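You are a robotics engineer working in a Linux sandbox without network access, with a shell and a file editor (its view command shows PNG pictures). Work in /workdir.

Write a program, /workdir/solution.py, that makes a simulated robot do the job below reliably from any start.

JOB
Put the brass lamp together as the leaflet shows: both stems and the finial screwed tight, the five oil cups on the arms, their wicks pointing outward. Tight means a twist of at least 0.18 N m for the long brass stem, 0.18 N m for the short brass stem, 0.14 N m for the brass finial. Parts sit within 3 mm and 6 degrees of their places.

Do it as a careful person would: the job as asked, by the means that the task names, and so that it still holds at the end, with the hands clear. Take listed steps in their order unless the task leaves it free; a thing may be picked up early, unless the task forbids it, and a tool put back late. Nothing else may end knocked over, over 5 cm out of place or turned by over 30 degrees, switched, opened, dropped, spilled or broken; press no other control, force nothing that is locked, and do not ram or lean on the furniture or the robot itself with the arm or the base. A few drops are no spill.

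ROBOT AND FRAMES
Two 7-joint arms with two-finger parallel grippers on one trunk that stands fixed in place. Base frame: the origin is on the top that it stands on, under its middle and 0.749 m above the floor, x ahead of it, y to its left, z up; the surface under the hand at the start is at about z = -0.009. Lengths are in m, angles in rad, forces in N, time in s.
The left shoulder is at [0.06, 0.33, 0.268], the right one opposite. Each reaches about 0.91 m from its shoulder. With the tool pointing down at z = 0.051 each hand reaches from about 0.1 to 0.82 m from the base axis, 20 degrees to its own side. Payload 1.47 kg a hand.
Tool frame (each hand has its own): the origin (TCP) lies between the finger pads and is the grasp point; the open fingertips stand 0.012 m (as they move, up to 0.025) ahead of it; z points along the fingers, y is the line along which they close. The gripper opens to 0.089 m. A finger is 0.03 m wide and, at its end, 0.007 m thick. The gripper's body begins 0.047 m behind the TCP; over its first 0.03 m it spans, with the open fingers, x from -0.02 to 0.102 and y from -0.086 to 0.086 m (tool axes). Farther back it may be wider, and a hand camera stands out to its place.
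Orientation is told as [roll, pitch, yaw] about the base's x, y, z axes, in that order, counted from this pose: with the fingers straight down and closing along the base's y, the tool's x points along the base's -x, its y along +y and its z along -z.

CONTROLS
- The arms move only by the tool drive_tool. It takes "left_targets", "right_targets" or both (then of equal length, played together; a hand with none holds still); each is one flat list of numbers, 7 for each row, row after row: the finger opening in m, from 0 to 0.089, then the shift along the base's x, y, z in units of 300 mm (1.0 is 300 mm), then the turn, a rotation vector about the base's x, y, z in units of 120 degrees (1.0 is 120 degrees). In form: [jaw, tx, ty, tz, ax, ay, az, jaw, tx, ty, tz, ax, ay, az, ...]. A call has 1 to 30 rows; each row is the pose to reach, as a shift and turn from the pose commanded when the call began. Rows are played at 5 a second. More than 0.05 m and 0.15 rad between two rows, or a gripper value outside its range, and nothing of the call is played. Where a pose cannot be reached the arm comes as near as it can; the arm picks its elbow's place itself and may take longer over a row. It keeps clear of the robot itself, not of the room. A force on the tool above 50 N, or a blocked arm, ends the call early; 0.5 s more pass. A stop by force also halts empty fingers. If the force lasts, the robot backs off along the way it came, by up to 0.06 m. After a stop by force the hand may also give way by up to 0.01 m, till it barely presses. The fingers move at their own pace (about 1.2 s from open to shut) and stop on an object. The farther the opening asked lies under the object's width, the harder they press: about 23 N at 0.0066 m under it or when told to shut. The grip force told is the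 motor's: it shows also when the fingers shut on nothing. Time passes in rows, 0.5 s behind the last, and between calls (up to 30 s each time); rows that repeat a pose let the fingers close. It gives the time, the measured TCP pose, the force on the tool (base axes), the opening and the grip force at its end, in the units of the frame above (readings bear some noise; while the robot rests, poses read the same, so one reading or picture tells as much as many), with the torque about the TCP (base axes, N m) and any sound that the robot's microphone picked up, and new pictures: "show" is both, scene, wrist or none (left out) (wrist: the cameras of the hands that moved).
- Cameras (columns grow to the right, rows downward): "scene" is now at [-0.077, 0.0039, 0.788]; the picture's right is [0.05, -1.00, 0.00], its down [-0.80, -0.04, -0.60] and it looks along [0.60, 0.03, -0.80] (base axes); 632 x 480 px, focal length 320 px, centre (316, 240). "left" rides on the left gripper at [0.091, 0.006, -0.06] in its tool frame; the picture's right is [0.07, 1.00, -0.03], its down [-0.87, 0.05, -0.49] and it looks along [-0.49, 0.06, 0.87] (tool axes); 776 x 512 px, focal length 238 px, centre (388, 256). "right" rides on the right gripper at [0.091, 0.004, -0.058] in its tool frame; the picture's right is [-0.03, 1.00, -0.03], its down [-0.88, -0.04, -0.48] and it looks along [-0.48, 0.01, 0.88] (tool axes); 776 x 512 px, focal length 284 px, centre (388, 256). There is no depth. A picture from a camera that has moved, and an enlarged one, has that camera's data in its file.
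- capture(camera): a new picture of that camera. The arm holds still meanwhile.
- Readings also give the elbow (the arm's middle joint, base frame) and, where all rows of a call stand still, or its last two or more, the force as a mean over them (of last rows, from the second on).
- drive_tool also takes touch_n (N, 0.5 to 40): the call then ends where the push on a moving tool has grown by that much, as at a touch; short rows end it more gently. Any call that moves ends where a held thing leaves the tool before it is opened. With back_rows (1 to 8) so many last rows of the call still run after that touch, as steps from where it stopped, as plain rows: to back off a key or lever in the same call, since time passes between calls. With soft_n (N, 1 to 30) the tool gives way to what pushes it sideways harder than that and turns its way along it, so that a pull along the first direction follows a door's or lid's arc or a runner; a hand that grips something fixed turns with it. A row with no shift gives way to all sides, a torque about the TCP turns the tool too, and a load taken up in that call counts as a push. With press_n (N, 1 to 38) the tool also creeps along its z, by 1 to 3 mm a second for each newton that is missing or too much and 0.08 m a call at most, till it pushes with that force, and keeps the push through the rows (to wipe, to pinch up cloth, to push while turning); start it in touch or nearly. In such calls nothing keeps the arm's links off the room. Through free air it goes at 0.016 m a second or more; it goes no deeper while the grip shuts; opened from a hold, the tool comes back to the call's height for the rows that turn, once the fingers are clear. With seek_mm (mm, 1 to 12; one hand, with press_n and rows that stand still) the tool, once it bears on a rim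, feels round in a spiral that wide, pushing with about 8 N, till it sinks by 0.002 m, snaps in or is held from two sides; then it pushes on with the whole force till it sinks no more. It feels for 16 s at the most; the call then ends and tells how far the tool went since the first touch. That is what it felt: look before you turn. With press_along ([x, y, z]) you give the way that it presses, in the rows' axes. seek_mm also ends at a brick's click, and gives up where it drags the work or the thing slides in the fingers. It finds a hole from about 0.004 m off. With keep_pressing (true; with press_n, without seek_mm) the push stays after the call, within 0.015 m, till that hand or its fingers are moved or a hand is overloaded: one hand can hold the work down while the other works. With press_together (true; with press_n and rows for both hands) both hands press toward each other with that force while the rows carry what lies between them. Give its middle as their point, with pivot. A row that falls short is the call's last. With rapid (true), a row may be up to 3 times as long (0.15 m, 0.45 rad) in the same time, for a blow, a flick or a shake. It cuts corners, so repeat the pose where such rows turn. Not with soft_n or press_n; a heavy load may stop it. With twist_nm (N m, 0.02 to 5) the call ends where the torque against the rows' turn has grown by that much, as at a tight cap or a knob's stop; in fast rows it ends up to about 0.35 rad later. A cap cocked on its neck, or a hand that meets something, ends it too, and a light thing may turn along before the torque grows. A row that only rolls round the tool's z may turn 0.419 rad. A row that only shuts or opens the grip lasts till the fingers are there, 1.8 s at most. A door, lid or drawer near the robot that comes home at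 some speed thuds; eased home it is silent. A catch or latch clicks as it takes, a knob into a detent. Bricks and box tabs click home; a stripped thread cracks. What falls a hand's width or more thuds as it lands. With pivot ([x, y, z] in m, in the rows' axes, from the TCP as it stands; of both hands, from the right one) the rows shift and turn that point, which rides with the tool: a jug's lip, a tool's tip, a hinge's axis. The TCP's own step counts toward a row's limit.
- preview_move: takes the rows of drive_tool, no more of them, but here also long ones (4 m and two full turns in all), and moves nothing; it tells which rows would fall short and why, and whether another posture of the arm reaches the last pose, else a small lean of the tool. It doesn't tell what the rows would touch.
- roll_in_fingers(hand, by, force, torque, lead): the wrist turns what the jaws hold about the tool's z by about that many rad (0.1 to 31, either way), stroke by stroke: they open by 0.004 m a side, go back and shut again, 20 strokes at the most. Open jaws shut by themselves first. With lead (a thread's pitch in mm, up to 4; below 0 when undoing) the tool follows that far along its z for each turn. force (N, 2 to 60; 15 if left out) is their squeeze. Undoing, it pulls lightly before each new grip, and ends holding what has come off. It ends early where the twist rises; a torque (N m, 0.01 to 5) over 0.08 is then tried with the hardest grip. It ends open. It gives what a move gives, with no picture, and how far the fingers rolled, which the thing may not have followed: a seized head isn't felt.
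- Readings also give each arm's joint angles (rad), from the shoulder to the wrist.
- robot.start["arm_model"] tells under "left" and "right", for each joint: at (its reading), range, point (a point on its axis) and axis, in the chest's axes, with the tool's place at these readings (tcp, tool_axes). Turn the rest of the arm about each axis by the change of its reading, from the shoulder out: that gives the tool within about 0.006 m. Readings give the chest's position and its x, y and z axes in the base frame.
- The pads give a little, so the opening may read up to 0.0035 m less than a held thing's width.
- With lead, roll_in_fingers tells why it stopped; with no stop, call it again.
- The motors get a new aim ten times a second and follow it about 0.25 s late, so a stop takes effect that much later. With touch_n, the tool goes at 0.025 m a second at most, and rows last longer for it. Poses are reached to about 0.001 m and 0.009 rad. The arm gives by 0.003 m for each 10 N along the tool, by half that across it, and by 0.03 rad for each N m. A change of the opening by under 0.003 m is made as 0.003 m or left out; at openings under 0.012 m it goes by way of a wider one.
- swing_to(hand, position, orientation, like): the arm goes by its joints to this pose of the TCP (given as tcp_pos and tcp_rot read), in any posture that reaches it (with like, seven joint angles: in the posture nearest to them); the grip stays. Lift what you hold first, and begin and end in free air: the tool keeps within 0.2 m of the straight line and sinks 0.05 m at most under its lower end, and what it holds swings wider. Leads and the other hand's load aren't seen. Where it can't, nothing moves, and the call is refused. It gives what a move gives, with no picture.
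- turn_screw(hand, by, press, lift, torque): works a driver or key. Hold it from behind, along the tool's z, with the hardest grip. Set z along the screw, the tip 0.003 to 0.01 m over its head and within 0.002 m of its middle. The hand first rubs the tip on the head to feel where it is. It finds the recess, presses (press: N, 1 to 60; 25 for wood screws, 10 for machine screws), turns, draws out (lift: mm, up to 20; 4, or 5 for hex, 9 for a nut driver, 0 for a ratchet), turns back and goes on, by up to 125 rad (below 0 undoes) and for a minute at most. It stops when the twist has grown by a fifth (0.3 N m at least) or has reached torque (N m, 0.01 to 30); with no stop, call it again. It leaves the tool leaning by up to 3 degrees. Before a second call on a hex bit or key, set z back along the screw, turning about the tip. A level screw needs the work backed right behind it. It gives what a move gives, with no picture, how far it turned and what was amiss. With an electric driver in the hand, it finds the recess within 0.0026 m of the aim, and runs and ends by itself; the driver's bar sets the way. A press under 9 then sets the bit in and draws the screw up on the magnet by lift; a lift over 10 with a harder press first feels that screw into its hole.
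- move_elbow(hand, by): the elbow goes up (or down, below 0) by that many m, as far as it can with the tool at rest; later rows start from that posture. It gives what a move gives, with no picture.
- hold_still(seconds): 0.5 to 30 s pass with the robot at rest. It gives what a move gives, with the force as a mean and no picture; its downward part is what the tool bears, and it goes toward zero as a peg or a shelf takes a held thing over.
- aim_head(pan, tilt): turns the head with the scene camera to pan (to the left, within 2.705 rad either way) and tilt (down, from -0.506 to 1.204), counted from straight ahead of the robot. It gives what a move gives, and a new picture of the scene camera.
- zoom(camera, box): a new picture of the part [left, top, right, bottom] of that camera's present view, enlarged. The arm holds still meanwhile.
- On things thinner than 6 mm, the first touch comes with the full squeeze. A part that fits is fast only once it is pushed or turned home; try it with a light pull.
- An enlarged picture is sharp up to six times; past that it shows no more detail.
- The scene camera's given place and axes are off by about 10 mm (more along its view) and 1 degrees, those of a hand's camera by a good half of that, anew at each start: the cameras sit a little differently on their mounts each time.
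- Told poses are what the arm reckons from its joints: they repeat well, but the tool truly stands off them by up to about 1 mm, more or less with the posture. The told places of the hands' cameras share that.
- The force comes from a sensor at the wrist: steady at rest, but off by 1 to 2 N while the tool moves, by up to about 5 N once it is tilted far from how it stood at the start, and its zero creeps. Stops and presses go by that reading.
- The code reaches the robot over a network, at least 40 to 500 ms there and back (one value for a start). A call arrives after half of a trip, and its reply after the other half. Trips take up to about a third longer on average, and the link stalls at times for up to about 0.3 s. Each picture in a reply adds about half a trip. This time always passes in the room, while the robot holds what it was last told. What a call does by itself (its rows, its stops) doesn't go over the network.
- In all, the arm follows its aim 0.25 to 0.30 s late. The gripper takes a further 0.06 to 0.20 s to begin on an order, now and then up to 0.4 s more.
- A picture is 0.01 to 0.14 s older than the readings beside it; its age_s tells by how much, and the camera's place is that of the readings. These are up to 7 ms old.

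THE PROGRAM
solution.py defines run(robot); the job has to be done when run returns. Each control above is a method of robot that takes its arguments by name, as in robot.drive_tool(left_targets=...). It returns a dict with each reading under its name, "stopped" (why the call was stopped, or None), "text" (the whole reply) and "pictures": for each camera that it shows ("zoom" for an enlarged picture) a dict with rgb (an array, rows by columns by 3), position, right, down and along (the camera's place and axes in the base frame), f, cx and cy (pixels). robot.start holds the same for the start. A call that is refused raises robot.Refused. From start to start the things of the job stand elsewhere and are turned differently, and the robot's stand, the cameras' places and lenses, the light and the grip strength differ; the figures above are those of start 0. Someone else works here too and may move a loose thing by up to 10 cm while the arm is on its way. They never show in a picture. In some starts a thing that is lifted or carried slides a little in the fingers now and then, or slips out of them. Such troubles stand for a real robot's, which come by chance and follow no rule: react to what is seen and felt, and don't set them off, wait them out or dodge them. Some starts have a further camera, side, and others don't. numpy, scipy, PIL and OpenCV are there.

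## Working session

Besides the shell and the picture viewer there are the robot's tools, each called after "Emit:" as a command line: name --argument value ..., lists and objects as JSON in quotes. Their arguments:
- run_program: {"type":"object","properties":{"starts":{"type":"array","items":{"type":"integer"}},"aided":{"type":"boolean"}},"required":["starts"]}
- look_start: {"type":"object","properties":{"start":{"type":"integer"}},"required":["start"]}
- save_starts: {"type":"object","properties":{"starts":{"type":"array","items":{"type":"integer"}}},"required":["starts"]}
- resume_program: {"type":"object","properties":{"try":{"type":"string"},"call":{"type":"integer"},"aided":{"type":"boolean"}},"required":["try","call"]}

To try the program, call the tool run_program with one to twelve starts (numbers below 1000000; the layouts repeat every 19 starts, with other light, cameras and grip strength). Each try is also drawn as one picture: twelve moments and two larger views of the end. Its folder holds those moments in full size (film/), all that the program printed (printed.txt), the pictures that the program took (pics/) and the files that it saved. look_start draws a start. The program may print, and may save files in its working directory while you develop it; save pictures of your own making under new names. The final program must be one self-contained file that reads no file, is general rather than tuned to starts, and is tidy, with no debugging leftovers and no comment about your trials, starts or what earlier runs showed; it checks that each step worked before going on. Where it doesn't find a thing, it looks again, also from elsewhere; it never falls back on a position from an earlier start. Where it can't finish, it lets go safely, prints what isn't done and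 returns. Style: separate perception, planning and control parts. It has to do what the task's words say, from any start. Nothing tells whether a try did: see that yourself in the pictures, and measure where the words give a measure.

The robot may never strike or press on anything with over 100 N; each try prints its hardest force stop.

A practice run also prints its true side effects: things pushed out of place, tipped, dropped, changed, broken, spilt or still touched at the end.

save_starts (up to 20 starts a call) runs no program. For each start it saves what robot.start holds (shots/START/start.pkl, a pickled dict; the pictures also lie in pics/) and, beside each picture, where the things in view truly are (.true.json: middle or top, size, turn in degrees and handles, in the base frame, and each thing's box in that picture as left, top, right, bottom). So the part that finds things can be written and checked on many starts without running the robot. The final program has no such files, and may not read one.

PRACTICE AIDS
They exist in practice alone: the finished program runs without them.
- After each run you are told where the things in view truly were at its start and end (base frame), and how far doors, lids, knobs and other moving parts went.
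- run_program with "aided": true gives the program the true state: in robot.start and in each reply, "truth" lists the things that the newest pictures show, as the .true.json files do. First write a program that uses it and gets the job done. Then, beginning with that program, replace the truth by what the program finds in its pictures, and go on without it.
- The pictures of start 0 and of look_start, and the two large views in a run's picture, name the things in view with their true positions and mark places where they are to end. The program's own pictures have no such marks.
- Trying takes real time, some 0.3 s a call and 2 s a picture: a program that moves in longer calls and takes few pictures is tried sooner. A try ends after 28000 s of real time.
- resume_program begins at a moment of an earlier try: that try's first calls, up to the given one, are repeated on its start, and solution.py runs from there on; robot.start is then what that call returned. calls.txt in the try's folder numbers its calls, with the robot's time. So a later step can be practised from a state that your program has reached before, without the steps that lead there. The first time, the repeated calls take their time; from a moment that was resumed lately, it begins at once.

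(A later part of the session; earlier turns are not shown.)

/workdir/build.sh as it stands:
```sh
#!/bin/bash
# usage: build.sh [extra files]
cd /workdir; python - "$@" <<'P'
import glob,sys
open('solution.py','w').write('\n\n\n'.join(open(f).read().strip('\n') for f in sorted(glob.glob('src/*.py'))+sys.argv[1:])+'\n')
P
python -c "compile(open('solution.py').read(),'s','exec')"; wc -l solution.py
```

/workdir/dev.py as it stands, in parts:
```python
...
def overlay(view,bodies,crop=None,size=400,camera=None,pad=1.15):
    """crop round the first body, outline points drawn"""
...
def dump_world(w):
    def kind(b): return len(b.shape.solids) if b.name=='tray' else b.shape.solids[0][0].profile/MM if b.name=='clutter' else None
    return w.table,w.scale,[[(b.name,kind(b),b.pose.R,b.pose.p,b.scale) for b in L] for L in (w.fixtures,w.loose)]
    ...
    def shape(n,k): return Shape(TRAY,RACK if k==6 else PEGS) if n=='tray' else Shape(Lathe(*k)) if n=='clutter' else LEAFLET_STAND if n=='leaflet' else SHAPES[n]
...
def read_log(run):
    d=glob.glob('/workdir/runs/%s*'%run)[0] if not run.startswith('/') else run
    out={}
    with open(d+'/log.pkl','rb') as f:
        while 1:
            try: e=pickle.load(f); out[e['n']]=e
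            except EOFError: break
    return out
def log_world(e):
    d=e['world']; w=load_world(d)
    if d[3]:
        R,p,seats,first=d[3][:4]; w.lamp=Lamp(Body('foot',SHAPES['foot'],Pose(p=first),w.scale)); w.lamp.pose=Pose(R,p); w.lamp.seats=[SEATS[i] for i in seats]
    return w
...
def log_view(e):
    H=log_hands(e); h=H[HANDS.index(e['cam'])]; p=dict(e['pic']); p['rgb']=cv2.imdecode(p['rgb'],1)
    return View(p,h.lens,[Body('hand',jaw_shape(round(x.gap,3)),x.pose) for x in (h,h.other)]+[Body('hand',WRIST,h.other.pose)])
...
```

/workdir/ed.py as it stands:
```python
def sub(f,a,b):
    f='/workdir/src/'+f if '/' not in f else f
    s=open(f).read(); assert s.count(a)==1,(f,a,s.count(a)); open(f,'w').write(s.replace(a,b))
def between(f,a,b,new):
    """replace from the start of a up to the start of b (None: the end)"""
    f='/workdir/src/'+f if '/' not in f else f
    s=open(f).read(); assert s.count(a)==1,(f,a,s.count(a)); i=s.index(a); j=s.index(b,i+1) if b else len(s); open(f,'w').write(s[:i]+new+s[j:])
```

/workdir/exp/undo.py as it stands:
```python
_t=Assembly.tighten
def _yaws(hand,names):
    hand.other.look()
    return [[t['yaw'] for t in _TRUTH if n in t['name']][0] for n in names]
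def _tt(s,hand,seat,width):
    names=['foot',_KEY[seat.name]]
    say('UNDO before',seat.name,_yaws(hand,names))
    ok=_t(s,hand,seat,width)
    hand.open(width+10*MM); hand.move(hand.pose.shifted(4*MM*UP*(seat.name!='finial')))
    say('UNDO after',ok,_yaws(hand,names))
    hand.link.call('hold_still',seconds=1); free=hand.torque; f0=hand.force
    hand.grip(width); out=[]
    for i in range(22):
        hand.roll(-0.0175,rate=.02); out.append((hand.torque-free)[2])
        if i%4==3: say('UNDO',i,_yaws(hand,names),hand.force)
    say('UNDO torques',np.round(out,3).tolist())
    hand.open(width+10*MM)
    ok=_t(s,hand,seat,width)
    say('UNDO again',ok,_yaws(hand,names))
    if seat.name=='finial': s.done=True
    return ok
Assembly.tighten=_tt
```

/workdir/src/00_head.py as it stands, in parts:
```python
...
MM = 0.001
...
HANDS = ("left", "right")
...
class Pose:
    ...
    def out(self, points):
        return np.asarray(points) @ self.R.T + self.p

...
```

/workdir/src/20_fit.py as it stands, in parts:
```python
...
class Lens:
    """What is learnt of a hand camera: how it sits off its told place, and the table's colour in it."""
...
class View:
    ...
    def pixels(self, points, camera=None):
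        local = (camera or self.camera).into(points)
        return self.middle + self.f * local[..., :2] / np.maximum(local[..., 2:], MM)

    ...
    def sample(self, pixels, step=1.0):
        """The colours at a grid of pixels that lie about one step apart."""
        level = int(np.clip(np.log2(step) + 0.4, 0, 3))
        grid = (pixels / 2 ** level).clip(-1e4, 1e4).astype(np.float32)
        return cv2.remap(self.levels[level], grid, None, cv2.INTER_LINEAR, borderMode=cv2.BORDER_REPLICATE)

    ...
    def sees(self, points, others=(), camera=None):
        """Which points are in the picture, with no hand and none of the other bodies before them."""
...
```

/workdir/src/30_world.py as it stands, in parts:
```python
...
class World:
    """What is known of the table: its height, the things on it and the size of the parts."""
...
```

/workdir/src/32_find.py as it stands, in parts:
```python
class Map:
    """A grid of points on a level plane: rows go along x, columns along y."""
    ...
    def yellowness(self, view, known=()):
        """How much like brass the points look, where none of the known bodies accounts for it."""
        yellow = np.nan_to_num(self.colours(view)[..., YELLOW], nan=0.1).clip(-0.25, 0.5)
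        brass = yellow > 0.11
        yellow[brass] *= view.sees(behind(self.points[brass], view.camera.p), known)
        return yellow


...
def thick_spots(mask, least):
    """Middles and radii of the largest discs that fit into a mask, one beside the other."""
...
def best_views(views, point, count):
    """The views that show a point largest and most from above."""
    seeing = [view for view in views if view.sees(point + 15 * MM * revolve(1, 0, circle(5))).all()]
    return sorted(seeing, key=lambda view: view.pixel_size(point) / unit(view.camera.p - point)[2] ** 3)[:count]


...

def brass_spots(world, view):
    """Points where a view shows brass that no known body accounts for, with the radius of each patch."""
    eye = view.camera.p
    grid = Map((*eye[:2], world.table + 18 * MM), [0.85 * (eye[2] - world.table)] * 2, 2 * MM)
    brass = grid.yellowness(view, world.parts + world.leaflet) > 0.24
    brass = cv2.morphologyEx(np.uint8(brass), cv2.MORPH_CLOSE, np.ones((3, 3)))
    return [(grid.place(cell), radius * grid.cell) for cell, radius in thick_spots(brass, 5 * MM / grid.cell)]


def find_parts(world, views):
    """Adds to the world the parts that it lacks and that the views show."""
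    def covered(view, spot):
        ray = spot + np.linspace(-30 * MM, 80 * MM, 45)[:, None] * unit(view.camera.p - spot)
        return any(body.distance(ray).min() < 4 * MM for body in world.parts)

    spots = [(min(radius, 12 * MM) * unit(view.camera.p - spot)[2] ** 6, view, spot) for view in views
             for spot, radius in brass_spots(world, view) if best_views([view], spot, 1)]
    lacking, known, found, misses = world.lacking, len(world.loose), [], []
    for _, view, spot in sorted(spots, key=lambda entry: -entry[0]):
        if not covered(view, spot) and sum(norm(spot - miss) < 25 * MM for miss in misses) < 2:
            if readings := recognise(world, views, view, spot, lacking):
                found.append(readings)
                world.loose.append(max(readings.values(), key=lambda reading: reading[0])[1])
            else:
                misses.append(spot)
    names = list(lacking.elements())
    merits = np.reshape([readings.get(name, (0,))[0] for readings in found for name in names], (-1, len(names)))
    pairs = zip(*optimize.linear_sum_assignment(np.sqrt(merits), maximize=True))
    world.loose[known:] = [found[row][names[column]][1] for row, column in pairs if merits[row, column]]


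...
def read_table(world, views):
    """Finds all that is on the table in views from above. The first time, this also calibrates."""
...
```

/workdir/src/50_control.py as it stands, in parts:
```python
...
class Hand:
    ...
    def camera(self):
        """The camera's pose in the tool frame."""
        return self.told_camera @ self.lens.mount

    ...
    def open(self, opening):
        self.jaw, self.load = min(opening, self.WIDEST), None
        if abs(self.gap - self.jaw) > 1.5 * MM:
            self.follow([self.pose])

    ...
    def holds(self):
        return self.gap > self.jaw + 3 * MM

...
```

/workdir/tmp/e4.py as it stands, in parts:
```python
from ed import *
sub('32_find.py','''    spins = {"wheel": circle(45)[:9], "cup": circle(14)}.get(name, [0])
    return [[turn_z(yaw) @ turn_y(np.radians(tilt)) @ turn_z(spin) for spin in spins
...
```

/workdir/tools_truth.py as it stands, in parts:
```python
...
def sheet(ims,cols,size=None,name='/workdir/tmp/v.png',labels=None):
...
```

```bash
cd /workdir && cat src/20_fit.py
```

```text
# ======================================================================================
# Perception
# ======================================================================================


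BRIGHT, YELLOW, RED = range(3)


def channels(rgb):
    """Brightness, yellowness and redness, as logarithms."""
    red, green, blue = np.moveaxis(np.log(rgb + 12), -1, 0)
    return np.stack([np.log(rgb.mean(-1) + 25), green - blue, red - green], -1)


class Lens:
    """What is learnt of a hand camera: how it sits off its told place, and the table's colour in it."""

    def __init__(self):
        self.mount, self.wood = Pose(), np.zeros(3, np.float32)


class View:
    """A picture of a hand camera. The blockers are the robot's hands as they stood."""

    COARSE = 6

    def __init__(self, picture, lens, blockers):
        self.rgb, self.f = picture["rgb"], picture["f"]
        self.middle = np.array([picture["cx"], picture["cy"]]) - 0.5
        self.size = np.array(self.rgb.shape[1::-1])
        axes = np.stack([picture["right"], picture["down"], picture["along"]], 1)
        self.told = Pose(turn(turn_vector(axes)), picture["position"])
        self.lens, self.blockers = lens, blockers

    @property
    def camera(self):
        return self.told @ self.lens.mount

    @cached_property
    def levels(self):
        """The picture at full size and halved repeatedly."""
        levels = [cv2.GaussianBlur(self.rgb.astype(np.float32), (0, 0), 0.7)]
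        for _ in range(3):
            levels.append(cv2.pyrDown(levels[-1]))
        return levels

    @cached_property
    def free(self):
        """A coarse mask of the picture: 1 where no hand is in the way."""
        pixels = np.indices(self.size // self.COARSE + 1).T * self.COARSE
        rays = np.dstack([(pixels.clip(3, self.size - 4) - self.middle) / self.f, np.ones(pixels.shape[:2])])
        seen = self.sees(self.camera.out(rays.reshape(-1, 3)))
        return cv2.erode(seen.reshape(rays.shape[:2]).astype(np.uint8), np.ones((3, 3)))

    def pixels(self, points, camera=None):
        local = (camera or self.camera).into(points)
        return self.middle + self.f * local[..., :2] / np.maximum(local[..., 2:], MM)

    def holds(self, pixels, border=2):
        return ((pixels >= border) & (pixels < self.size - 1 - border)).all(-1)

    def sample(self, pixels, step=1.0):
        """The colours at a grid of pixels that lie about one step apart."""
        level = int(np.clip(np.log2(step) + 0.4, 0, 3))
        grid = (pixels / 2 ** level).clip(-1e4, 1e4).astype(np.float32)
        return cv2.remap(self.levels[level], grid, None, cv2.INTER_LINEAR, borderMode=cv2.BORDER_REPLICATE)

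    def pixel_size(self, point):
        return self.camera.into(point)[2] / self.f

    def sees(self, points, others=(), camera=None):
        """Which points are in the picture, with no hand and none of the other bodies before them."""
        camera = camera or self.camera
        seen, rays = self.holds(self.pixels(points, camera)), unit(points - camera.p)
        for body in [*self.blockers, *others]:
            margin = 2 * MM if body in self.blockers else 0.3 * MM
            near = seen & (norm(np.cross(rays, body.centre - camera.p)) < body.radius + 3 * MM)
            if near.any():
                seen[near] = ~body.shape.hides(body.local(points[near]), body.local(camera.p), margin)
        return seen


def behind(points, eye):
    return points + 0.2 * unit(points - eye)


def hidden_share(points, eye, bodies):
    return np.any([body.shape.hides(body.local(points), body.local(eye), 2 * MM) for body in bodies], 0).mean()


class Edges:
    """The edges that a picture shows across a body's expected outline, up to a reach from it.
    At a long reach only the rim between the brass and its ground counts."""

    STEPS = 9

    def __init__(self, body, view, camera, others, reach):
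        self.body, self.view = body, view
        self.grain = max(view.pixel_size(body.centre), 0.12 * MM)
        spacing = max(1.5 * self.grain, body.radius / 40, reach / 3)
        eye = body.local(camera.p)
        rows = body.shape.outline(eye, spacing)
        coarse = reach > 6.5 * MM and body.shape.brass
        if coarse:
            rows = rows[~body.shape.hides(behind(rows[:, :3] + MM * rows[:, 3:6], eye), eye, 0)]
        rows = rows[view.sees(body.point(rows[:, :3]), others, camera)]
        self.local, self.count = rows[:, :3], len(rows)
        if not self.count:
            return
        points = body.point(self.local)
        self.start = view.pixels(points, camera)
        along = np.cross(rows[:, 3:6] @ body.pose.R.T, unit(points - camera.p))
        along = unit(view.pixels(points + 0.1 * MM * along, camera) - self.start)
        self.across = along[:, ::-1] * [-1, 1]
        self.pixel = view.pixel_size(body.centre)
        self.step = max(0.8 * self.grain, reach / self.STEPS) / self.pixel
        offsets = np.arange(-self.STEPS - 2, self.STEPS + 3) * self.step
        line = self.start[:, None] + offsets[:, None] * self.across[:, None]
        lines = np.array([view.sample(line + side * self.step * along[:, None], self.step)
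                          for side in (-1.5, 0, 1.5)])
        # Taken on a faded copy, the logarithms don't pull a blurred edge to its dark side.
        fade = 1 if coarse else 0.1
        left, middle, right = channels(fade * lines + (1 - fade) * lines[1].mean(1, keepdims=True)) / fade
        mean = (left + middle + right) / 3
        slope, drift = mean[:, 2:] - mean[:, :-2], (right - left)[:, 1:-1] / 1.5
        slope[..., YELLOW] *= 1 - 0.7 * rows[:, 6:] * np.sign(slope[..., YELLOW])
        if coarse:
            slope, drift = slope * (0, 0.5, 0), drift * (0, 0.5, 0)
        height = norm(slope)
        low, peak, high = height[:, :-2], height[:, 1:-1], height[:, 2:]
        clear = np.maximum(peak - 1.2 * norm(drift)[:, 1:-1] - 0.01, 0) * (peak > low) * (peak >= high)
        self.strength = clear ** 2 / (clear ** 2 + 0.1 ** 2)
        between = (high - low) / np.maximum(2 * (2 * peak - low - high), 1e-6)
        self.offsets = offsets[2:-2] + between.clip(-0.5, 0.5) * self.step

    def misfit(self, camera, blur):
        """For each outline point: its place, the way across its edge, how far the picture's edge
        lies that way, and how sure that is."""
        points = self.body.point(self.local)
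        moved = ((self.view.pixels(points, camera) - self.start) * self.across).sum(1)
        apart = self.offsets - moved[:, None]
        weights = self.strength * np.exp(-0.5 * (apart / max(blur, 0.8 * self.grain) * self.pixel) ** 2)
        apart = (weights ** 2 * apart).sum(1) / ((weights ** 2).sum(1) + 1e-12)
        local = camera.into(points)
        slope = np.column_stack([self.across, -(self.across * local[:, :2]).sum(1) / local[:, 2]])
        apart *= local[:, 2] / self.view.f / norm(slope)
        return points, unit(slope) @ camera.R.T, apart, weights.max(1)


FREE = (10 * MM, 10 * MM, 10 * MM, 0.3, 0.3, 0.3)
RESTING = (10 * MM, 10 * MM, 4 * MM, 0.2, 0.2, 0.3)
UPRIGHT = (10 * MM, 10 * MM, 10 * MM, 0.002, 0.002, 0.2)
SLIDING = (10 * MM, 10 * MM, 0.05 * MM, 1e-4, 1e-4, 0.2)
KNOWN = (3 * MM, 3 * MM, 0.05 * MM, 0.02, 0.02, 0.2)
HELD = (1.5 * MM, 1.5 * MM, 1.5 * MM, 0.1, 0.1, 0.1)
UNTURNED = (0.3 * MM, 0.3 * MM, 0.3 * MM, 1e-4, 1e-4, 1e-4)
NEARLY_FIXED = (0.5 * MM, 0.5 * MM, 0.05 * MM, 1e-4, 1e-4, 0.002)


class Fit:
    """Moves bodies till their outlines lie on the edges in some views.

    Each body comes with the doubt in its pose: three shifts and three turns about the base's axes.
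    Each view may shift a little, since an arm knows its place only so well. With calibrate, the
    cameras' mounts and the size of the brass parts are fitted too."""

    VIEW_DOUBT, MOUNT_DOUBT, SCALE_DOUBT = 0.5 * MM, (6 * MM,) * 3 + (0.012,) * 3, 0.05

    def __init__(self, doubts, views, others=(), calibrate=False):
        self.bodies, self.views, self.others = list(doubts), views, list(others)
        self.first = [(body.pose, body.centre, body.scale) for body in self.bodies]
        self.first_mounts, self.calibrate = {view.lens: view.lens.mount for view in views}, calibrate
        shared = np.r_[self.SCALE_DOUBT, self.MOUNT_DOUBT * 2] * (1 if calibrate else 1e-4)
        self.prior = np.concatenate([shared, *doubts.values(), [self.VIEW_DOUBT] * 3 * len(views)]) ** -2.0
        self.x = np.zeros(len(self.prior))

    def _mount_slots(self, lens):
        return 1 + 6 * list(self.first_mounts).index(lens) + np.arange(6)

    def _body_slots(self, body):
        return 13 + 6 * self.bodies.index(body) + np.arange(6)

    def _view_slots(self, view):
        return 13 + 6 * len(self.bodies) + 3 * self.views.index(view) + np.arange(3)

    def _camera(self, view):
        return view.camera.shifted(self.x[self._view_slots(view)])

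    def _apply(self):
        for lens, mount in self.first_mounts.items() if self.calibrate else ():
            change = self.x[self._mount_slots(lens)]
            lens.mount = mount @ Pose(turn(change[3:]), change[:3])
        for body, (pose, centre, scale) in zip(self.bodies, self.first):
            change = self.x[self._body_slots(body)]
            R = turn(change[3:])
            R = turn_onto(pose.z, R @ pose.z) if body.shape.round else R
            body.pose = pose.turned(R, centre).shifted(change[:3])
            body.scale = scale * (1 + self.x[0] * body.shape.brass)

    def _find_edges(self, reach):
        found = []
        for body, view in itertools.product(self.bodies, self.views):
            camera = self._camera(view)
            pixel = view.pixel_size(body.centre)
            if pixel * view.f < 30 * MM or not view.holds(view.pixels(body.centre), -body.radius / pixel):
                continue
            others = [other for other in self.bodies + self.others if other is not body and
                      segment_distance(other.centre, body.centre, camera.p) < body.radius + other.radius]
            found.append(Edges(body, view, camera, others, reach))
        return [edges for edges in found if edges.count > 8]

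    def _improve(self, blur):
        matrix, vector = np.diag(self.prior), -self.prior * self.x
        for edges in self.edges:
            body, camera = edges.body, self._camera(edges.view)
            points, way, apart, weight = edges.misfit(camera, blur)
            rows = np.column_stack([
                (way * (points - body.pose.p)).sum(1) * body.shape.brass,
                -way @ camera.R, -np.cross(points - camera.p, way) @ camera.R,
                way, np.cross(points - body.centre, way), -way])
            slots = np.r_[0, self._mount_slots(edges.view.lens), self._body_slots(body),
                          self._view_slots(edges.view)]
            weighted = rows.T * weight / (edges.grain ** 2 + blur ** 2)
            matrix[np.ix_(slots, slots)] += weighted @ rows
            vector[slots] += weighted @ apart
        self.x += np.linalg.solve(matrix, vector)
        self._apply()

    def run(self, *reaches):
        """Fits in rounds, each looking for edges within its reach (in millimetres)."""
        for reach in np.multiply(reaches, MM):
            self.edges = self._find_edges(reach)
            for share in (0.5, 0.45, 0.4, 0.33, 0.27, 0.2, 0.2):
                self._improve(share * reach)
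        for body in self.bodies:
            weights = self.weights(body)
            body.support = float(weights.sum() / (len(weights) + 5))
        return self

    def weights(self, body):
        """How surely each point of the body's visible outline lies on an edge."""
        return np.concatenate([[], *[edges.misfit(self._camera(edges.view), 0.5 * MM)[3]
                                     for edges in self.edges if edges.body is body]])
```

```bash
cd /workdir && cat > tmp/sv.py <<'P'
from dev import *
import os
run=sys.argv[1]; n=int(run.split('start')[1]); lo,hi=(int(a) for a in sys.argv[2:4]) if len(sys.argv)>2 else (0,37)
L=read_log(run); lens={h:Lens() for h in HANDS}; V=[]
for i in L:
    if lo<=i<=hi:
        v=log_view(L[i]); e=L[i]
        if lo: lens[e['cam']].mount,lens[e['cam']].wood=v.lens.mount,v.lens.wood
        v.lens=lens[e['cam']]; V.append(v)
w=log_world(e) if lo else World()
_r=recognise
def rec(world,views,view,spot,names):
    r=_r(world,views,view,spot,names); print(spot.round(3),{k:(round(v[0]),round(v[1].support,2)) for k,v in r.items()}); return r
import dev; dev.recognise=rec
read_table(w,V); print(w.lacking)
pickle.dump(dump_world(w),open('tmp/w.pkl','wb'))
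if len(sys.argv)>4:
    P=np.array(eval(sys.argv[4])); os.remove('tmp/v.png')
    sheet([overlay(v,w.parts,(P,.09),380) for v in best_views(V,P,4)],4,(380,380))
P
python tmp/sv.py 024_start10 0 37 0.533,0.334,0.012; cp tmp/v.png tmp/v1.png; python tmp/sv.py 024_start17 0 36 0.334,0.194,0.007; python -c "
import cv2,numpy as np; a,b=cv2.imread('tmp/v1.png'),cv2.imread('tmp/v.png'); cv2.imwrite('tmp/v.png',np.vstack([a,b]))"
```

```text
[ 0.484 -0.102  0.017] {'long stem': (27, 0.47), 'short stem': (6, 0.29)}
[ 0.511 -0.373  0.017] {'collar': (133, 0.71)}
[ 0.493 -0.286  0.017] {'finial': (42, 0.58)}
[0.668 0.229 0.017] {'cup': (46, 0.59)}
[0.578 0.237 0.017] {'collar': (6, 0.31), 'cup': (29, 0.58)}
[ 0.547 -0.234  0.017] {'short stem': (53, 0.65)}
[0.534 0.181 0.017] {'collar': (9, 0.29), 'cup': (39, 0.55)}
[0.486 0.22  0.017] {'cup': (54, 0.55), 'collar': (11, 0.29)}
[0.355 0.247 0.017] {'cup': (41, 0.53)}
Counter({'wheel': 1})
[0.444 0.053 0.017] {'long stem': (69, 0.53)}
[ 0.616 -0.294  0.017] {'collar': (169, 0.7)}
[0.633 0.221 0.017] {'cup': (61, 0.61)}
[ 0.564 -0.245  0.017] {'finial': (46, 0.48)}
[0.518 0.203 0.017] {'collar': (19, 0.31), 'cup': (69, 0.59)}
[0.545 0.249 0.017] {'collar': (13, 0.28), 'cup': (66, 0.6)}
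[ 0.413 -0.092  0.017] {'short stem': (52, 0.54)}
[0.446 0.233 0.017] {'cup': (68, 0.56)}
[0.408 0.315 0.017] {'wheel': (211, 0.67)}
Counter({'cup': 1})
```

View /workdir/tmp/v.png

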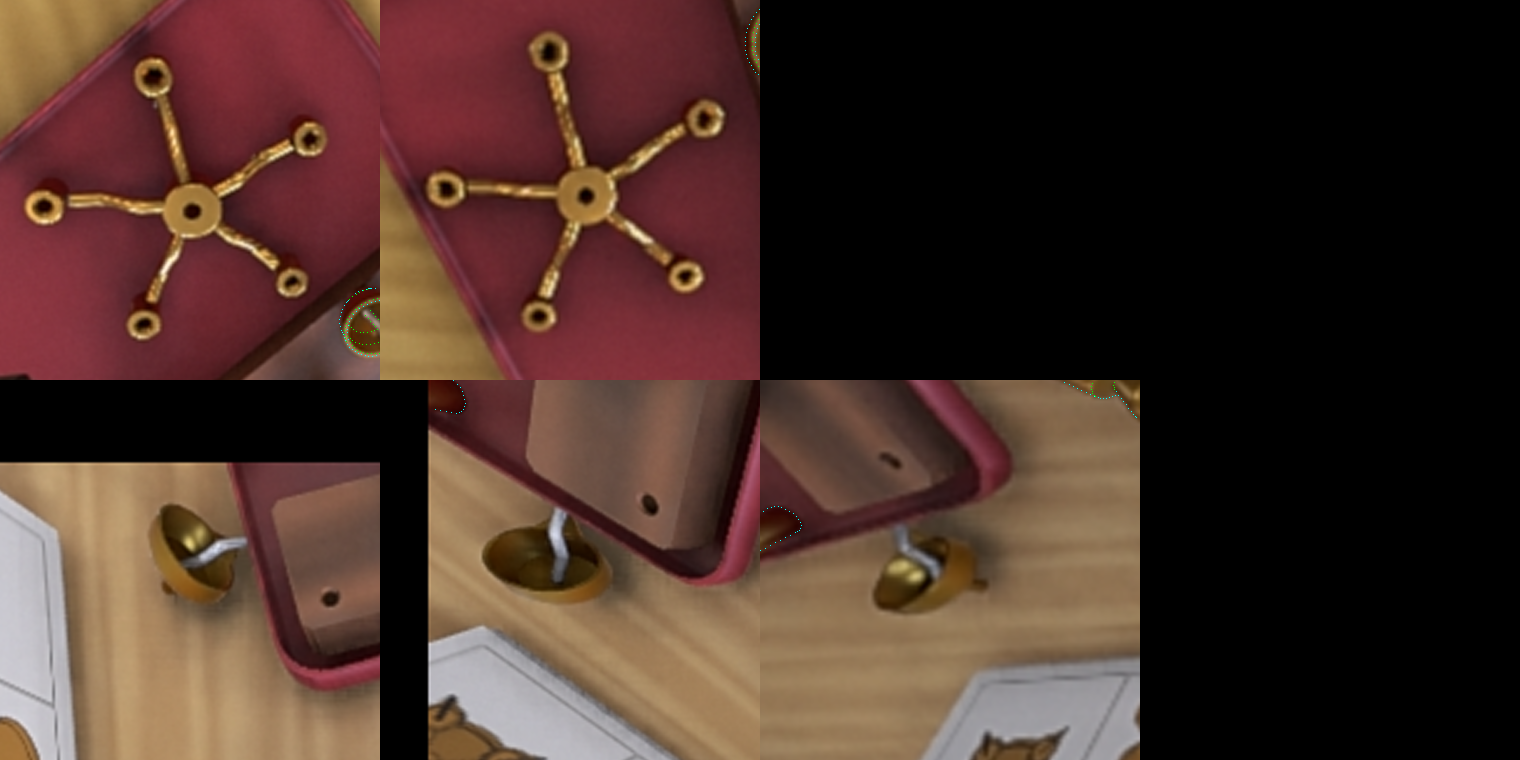

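```bash
cd /workdir && cat >> tmp/sv.py <<'P'
    for v in V:
        if not v.holds(v.pixels(P)): continue
        g=Map((*P[:2],w.table+.018),[.04]*2,2*MM); eye=v.camera.p; out=[]
        for known in (w.parts+w.leaflet,[]):
          y=g.yellowness(v,known)
          for t in (.24,.18,.13):
            b=cv2.morphologyEx(np.uint8(y>t),cv2.MORPH_CLOSE,np.ones((3,3))); out.append(round(2*float(max([r for _,r in thick_spots(b,1)],default=0)),1))
        print(eye.round(2),'in map',(np.abs(P-eye)[:2]<.85*eye[2]).all(),bool(best_views([v],P,1)),out,v.lens.wood)
P
python tmp/sv.py 024_start10 0 37 0.533,0.334,0.012 | tail -n +11;  python tmp/sv.py 024_start17 0 36 0.334,0.194,0.007 | tail -n +11
```

```text
[0.6  0.35 0.33] in map True True [4.0, 10.8, 11.6, 4.0, 10.8, 11.6] [5.1226 0.3997 0.1774]
[0.57 0.43 0.26] in map True True [2.0, 10.0, 12.8, 2.0, 10.0, 12.8] [5.1226 0.3997 0.1774]
[0.65 0.22 0.25] in map True False [0.0, 2.0, 4.0, 0.0, 2.0, 4.0] [5.1226 0.3997 0.1774]
[0.61 0.06 0.27] in map False False [0.0, 0.0, 0.0, 0.0, 0.0, 0.0] [5.1226 0.3997 0.1774]
[0.47 0.07 0.28] in map False False [5.6, 7.2, 8.4, 5.6, 7.2, 8.4] [5.1226 0.3997 0.1774]
[0.6  0.35 0.35] in map True False [0.0, 2.0, 2.0, 0.0, 2.0, 2.0] [5.0775 0.4324 0.2077]
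[0.56 0.43 0.27] in map False False [0.0, 0.0, 0.0, 0.0, 0.0, 0.0] [5.0775 0.4324 0.2077]
[0.61 0.05 0.28] in map False False [2.8, 4.0, 4.0, 2.8, 4.0, 4.0] [5.0775 0.4324 0.2077]
[0.48 0.07 0.3 ] in map True False [0.0, 0.0, 0.0, 0.0, 0.0, 0.0] [5.0775 0.4324 0.2077]
[ 0.6  -0.36  0.34] in map False True [12.0, 12.8, 13.2, 12.0, 12.8, 13.2] [5.0778 0.2556 0.1685]
[ 0.62 -0.06  0.27] in map False True [12.4, 12.8, 13.2, 12.4, 12.8, 13.2] [5.0778 0.2556 0.1685]
[ 0.48 -0.07  0.29] in map False True [10.0, 11.6, 12.8, 10.0, 11.6, 12.8] [5.0778 0.2556 0.1685]
```

```bash
cd /workdir && grep -n "def brass_spots" -A8 src/32_find.py | head -12; grep -n "sum() < 6" src/60_job.py | cut -c1-120
cat > tmp/e42.py <<'P'
from ed import *
sub('32_find.py','''def brass_spots(world, view):
    """Points where a view shows brass that no known body accounts for, with the radius of each patch."""''','''def brass_spots(world, view, least, spread):
    """Points where a view shows brass that no known body accounts for, with the radius of each patch.
    The brass has at least that yellowness, and lies within that many times the camera's height of it."""''')
sub('32_find.py','[0.85 * (eye[2] - world.table)] * 2','[spread * (eye[2] - world.table)] * 2')
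sub('32_find.py','world.parts + world.leaflet) > 0.24','world.parts + world.leaflet) > least')
sub('32_find.py','def find_parts(world, views):','def find_parts(world, views, least, spread):')
sub('32_find.py','brass_spots(world, view) if','brass_spots(world, view, least, spread) if')
sub('32_find.py','''    find_parts(world, views)
''','''    for least, spread in ((0.24, 0.85), (0.17, 1.5)):
        if world.lacking:
            find_parts(world, views, least, spread)
''')
P
python tmp/e42.py; time python tmp/sv.py 024_start10 | tail -n +10;  time python tmp/sv.py 024_start17 0 36 | tail -n +10
cat > tmp/cov.py <<'P'
from dev import *
import os; os.remove('tmp/v.png')
L=read_log('024_start17'); ims=[]
for lo,hi in ((0,36),(455,486)):
    V=[log_view(L[i]) for i in L if lo<=i<=hi and L[i]['pic']['f']<330]; w=log_world(L[max(L)])
    g=Map((0.5,0,w.table+.015),(0.55,0.9),4*MM); P=g.points.reshape(-1,3); A=np.zeros(len(P)); B=A.copy(); C=[]
    for v in V:
        s=v.sees(P,w.leaflet); e=v.camera.p; d=np.abs(P-e)[:,:2].max(1)/e[2]; A+=s&(d<.85); B+=s&(d<1.5)
        c=v.sample(v.pixels(g.points),1); c[~s.reshape(c.shape[:2])]=np.nan; C.append(c)
    im=np.nan_to_num(np.nanmedian(C,0)); sh=im.shape[:2]
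    im[(A==0).reshape(sh)]*=(.6,.6,1.3); im[(B==0).reshape(sh)]*=.45
    ims.append(im.clip(0,255).astype(np.uint8)[::-1,::-1].copy()); print(len(V))
sheet(ims,2,(750,460))
P
python tmp/cov.py 2>/dev/null
```

```text
182:def brass_spots(world, view):
183-    """Points where a view shows brass that no known body accounts for, with the radius of each patch."""
184-    eye = view.camera.p
185-    grid = Map((*eye[:2], world.table + 18 * MM), [0.85 * (eye[2] - world.table)] * 2, 2 * MM)
186-    brass = grid.yellowness(view, world.parts + world.leaflet) > 0.24
187-    brass = cv2.morphologyEx(np.uint8(brass), cv2.MORPH_CLOSE, np.ones((3, 3)))
188-    return [(grid.place(cell), radius * grid.cell) for cell, radius in thick_spots(brass, 5 * MM / grid.cell)]
189-
190-
285:        while len(shares) < 30 and (shares > 1.8).sum() < 2 and (shares > 1.2).sum() < 6:
[0.531 0.329 0.017] {'wheel': (151, 0.69)}
[ 0.595 -0.2    0.017] {}
[ 0.504 -0.158  0.017] {}
Counter()
[0.347 0.178 0.017] {'cup': (66, 0.53)}
Counter()
11
12
real	0m31.011s
user	0m30.660s
sys	0m0.325s

real	0m31.185s
user	0m31.130s
sys	0m0.195s
```

View /workdir/tmp/v.png

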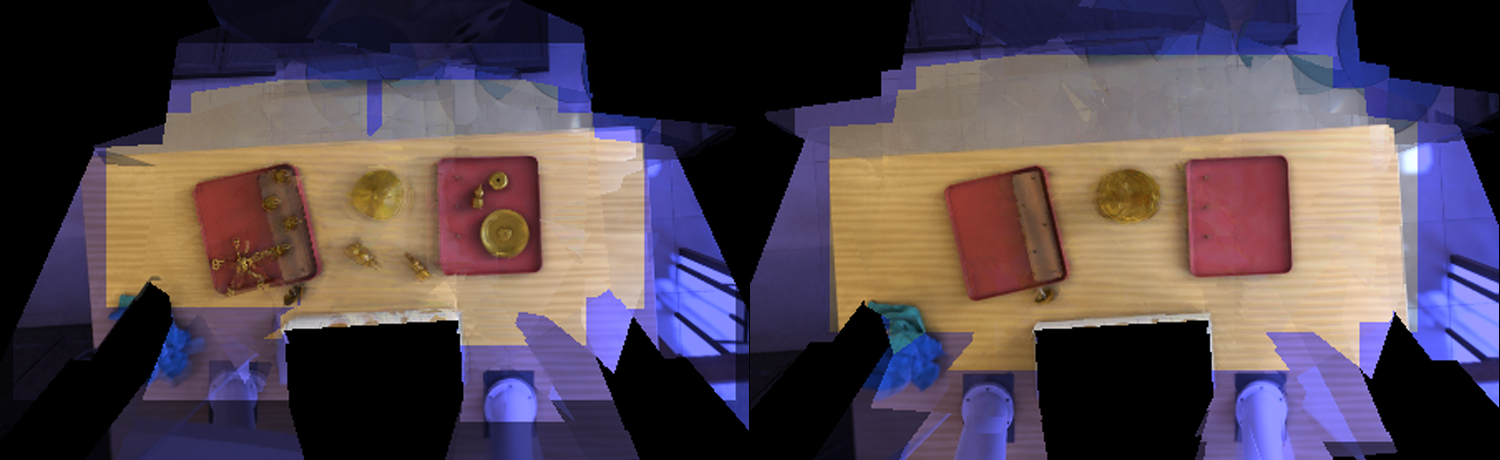

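```bash
cd /workdir
./build.sh exp/dbg.py
```

```text
2289 solution.py
```

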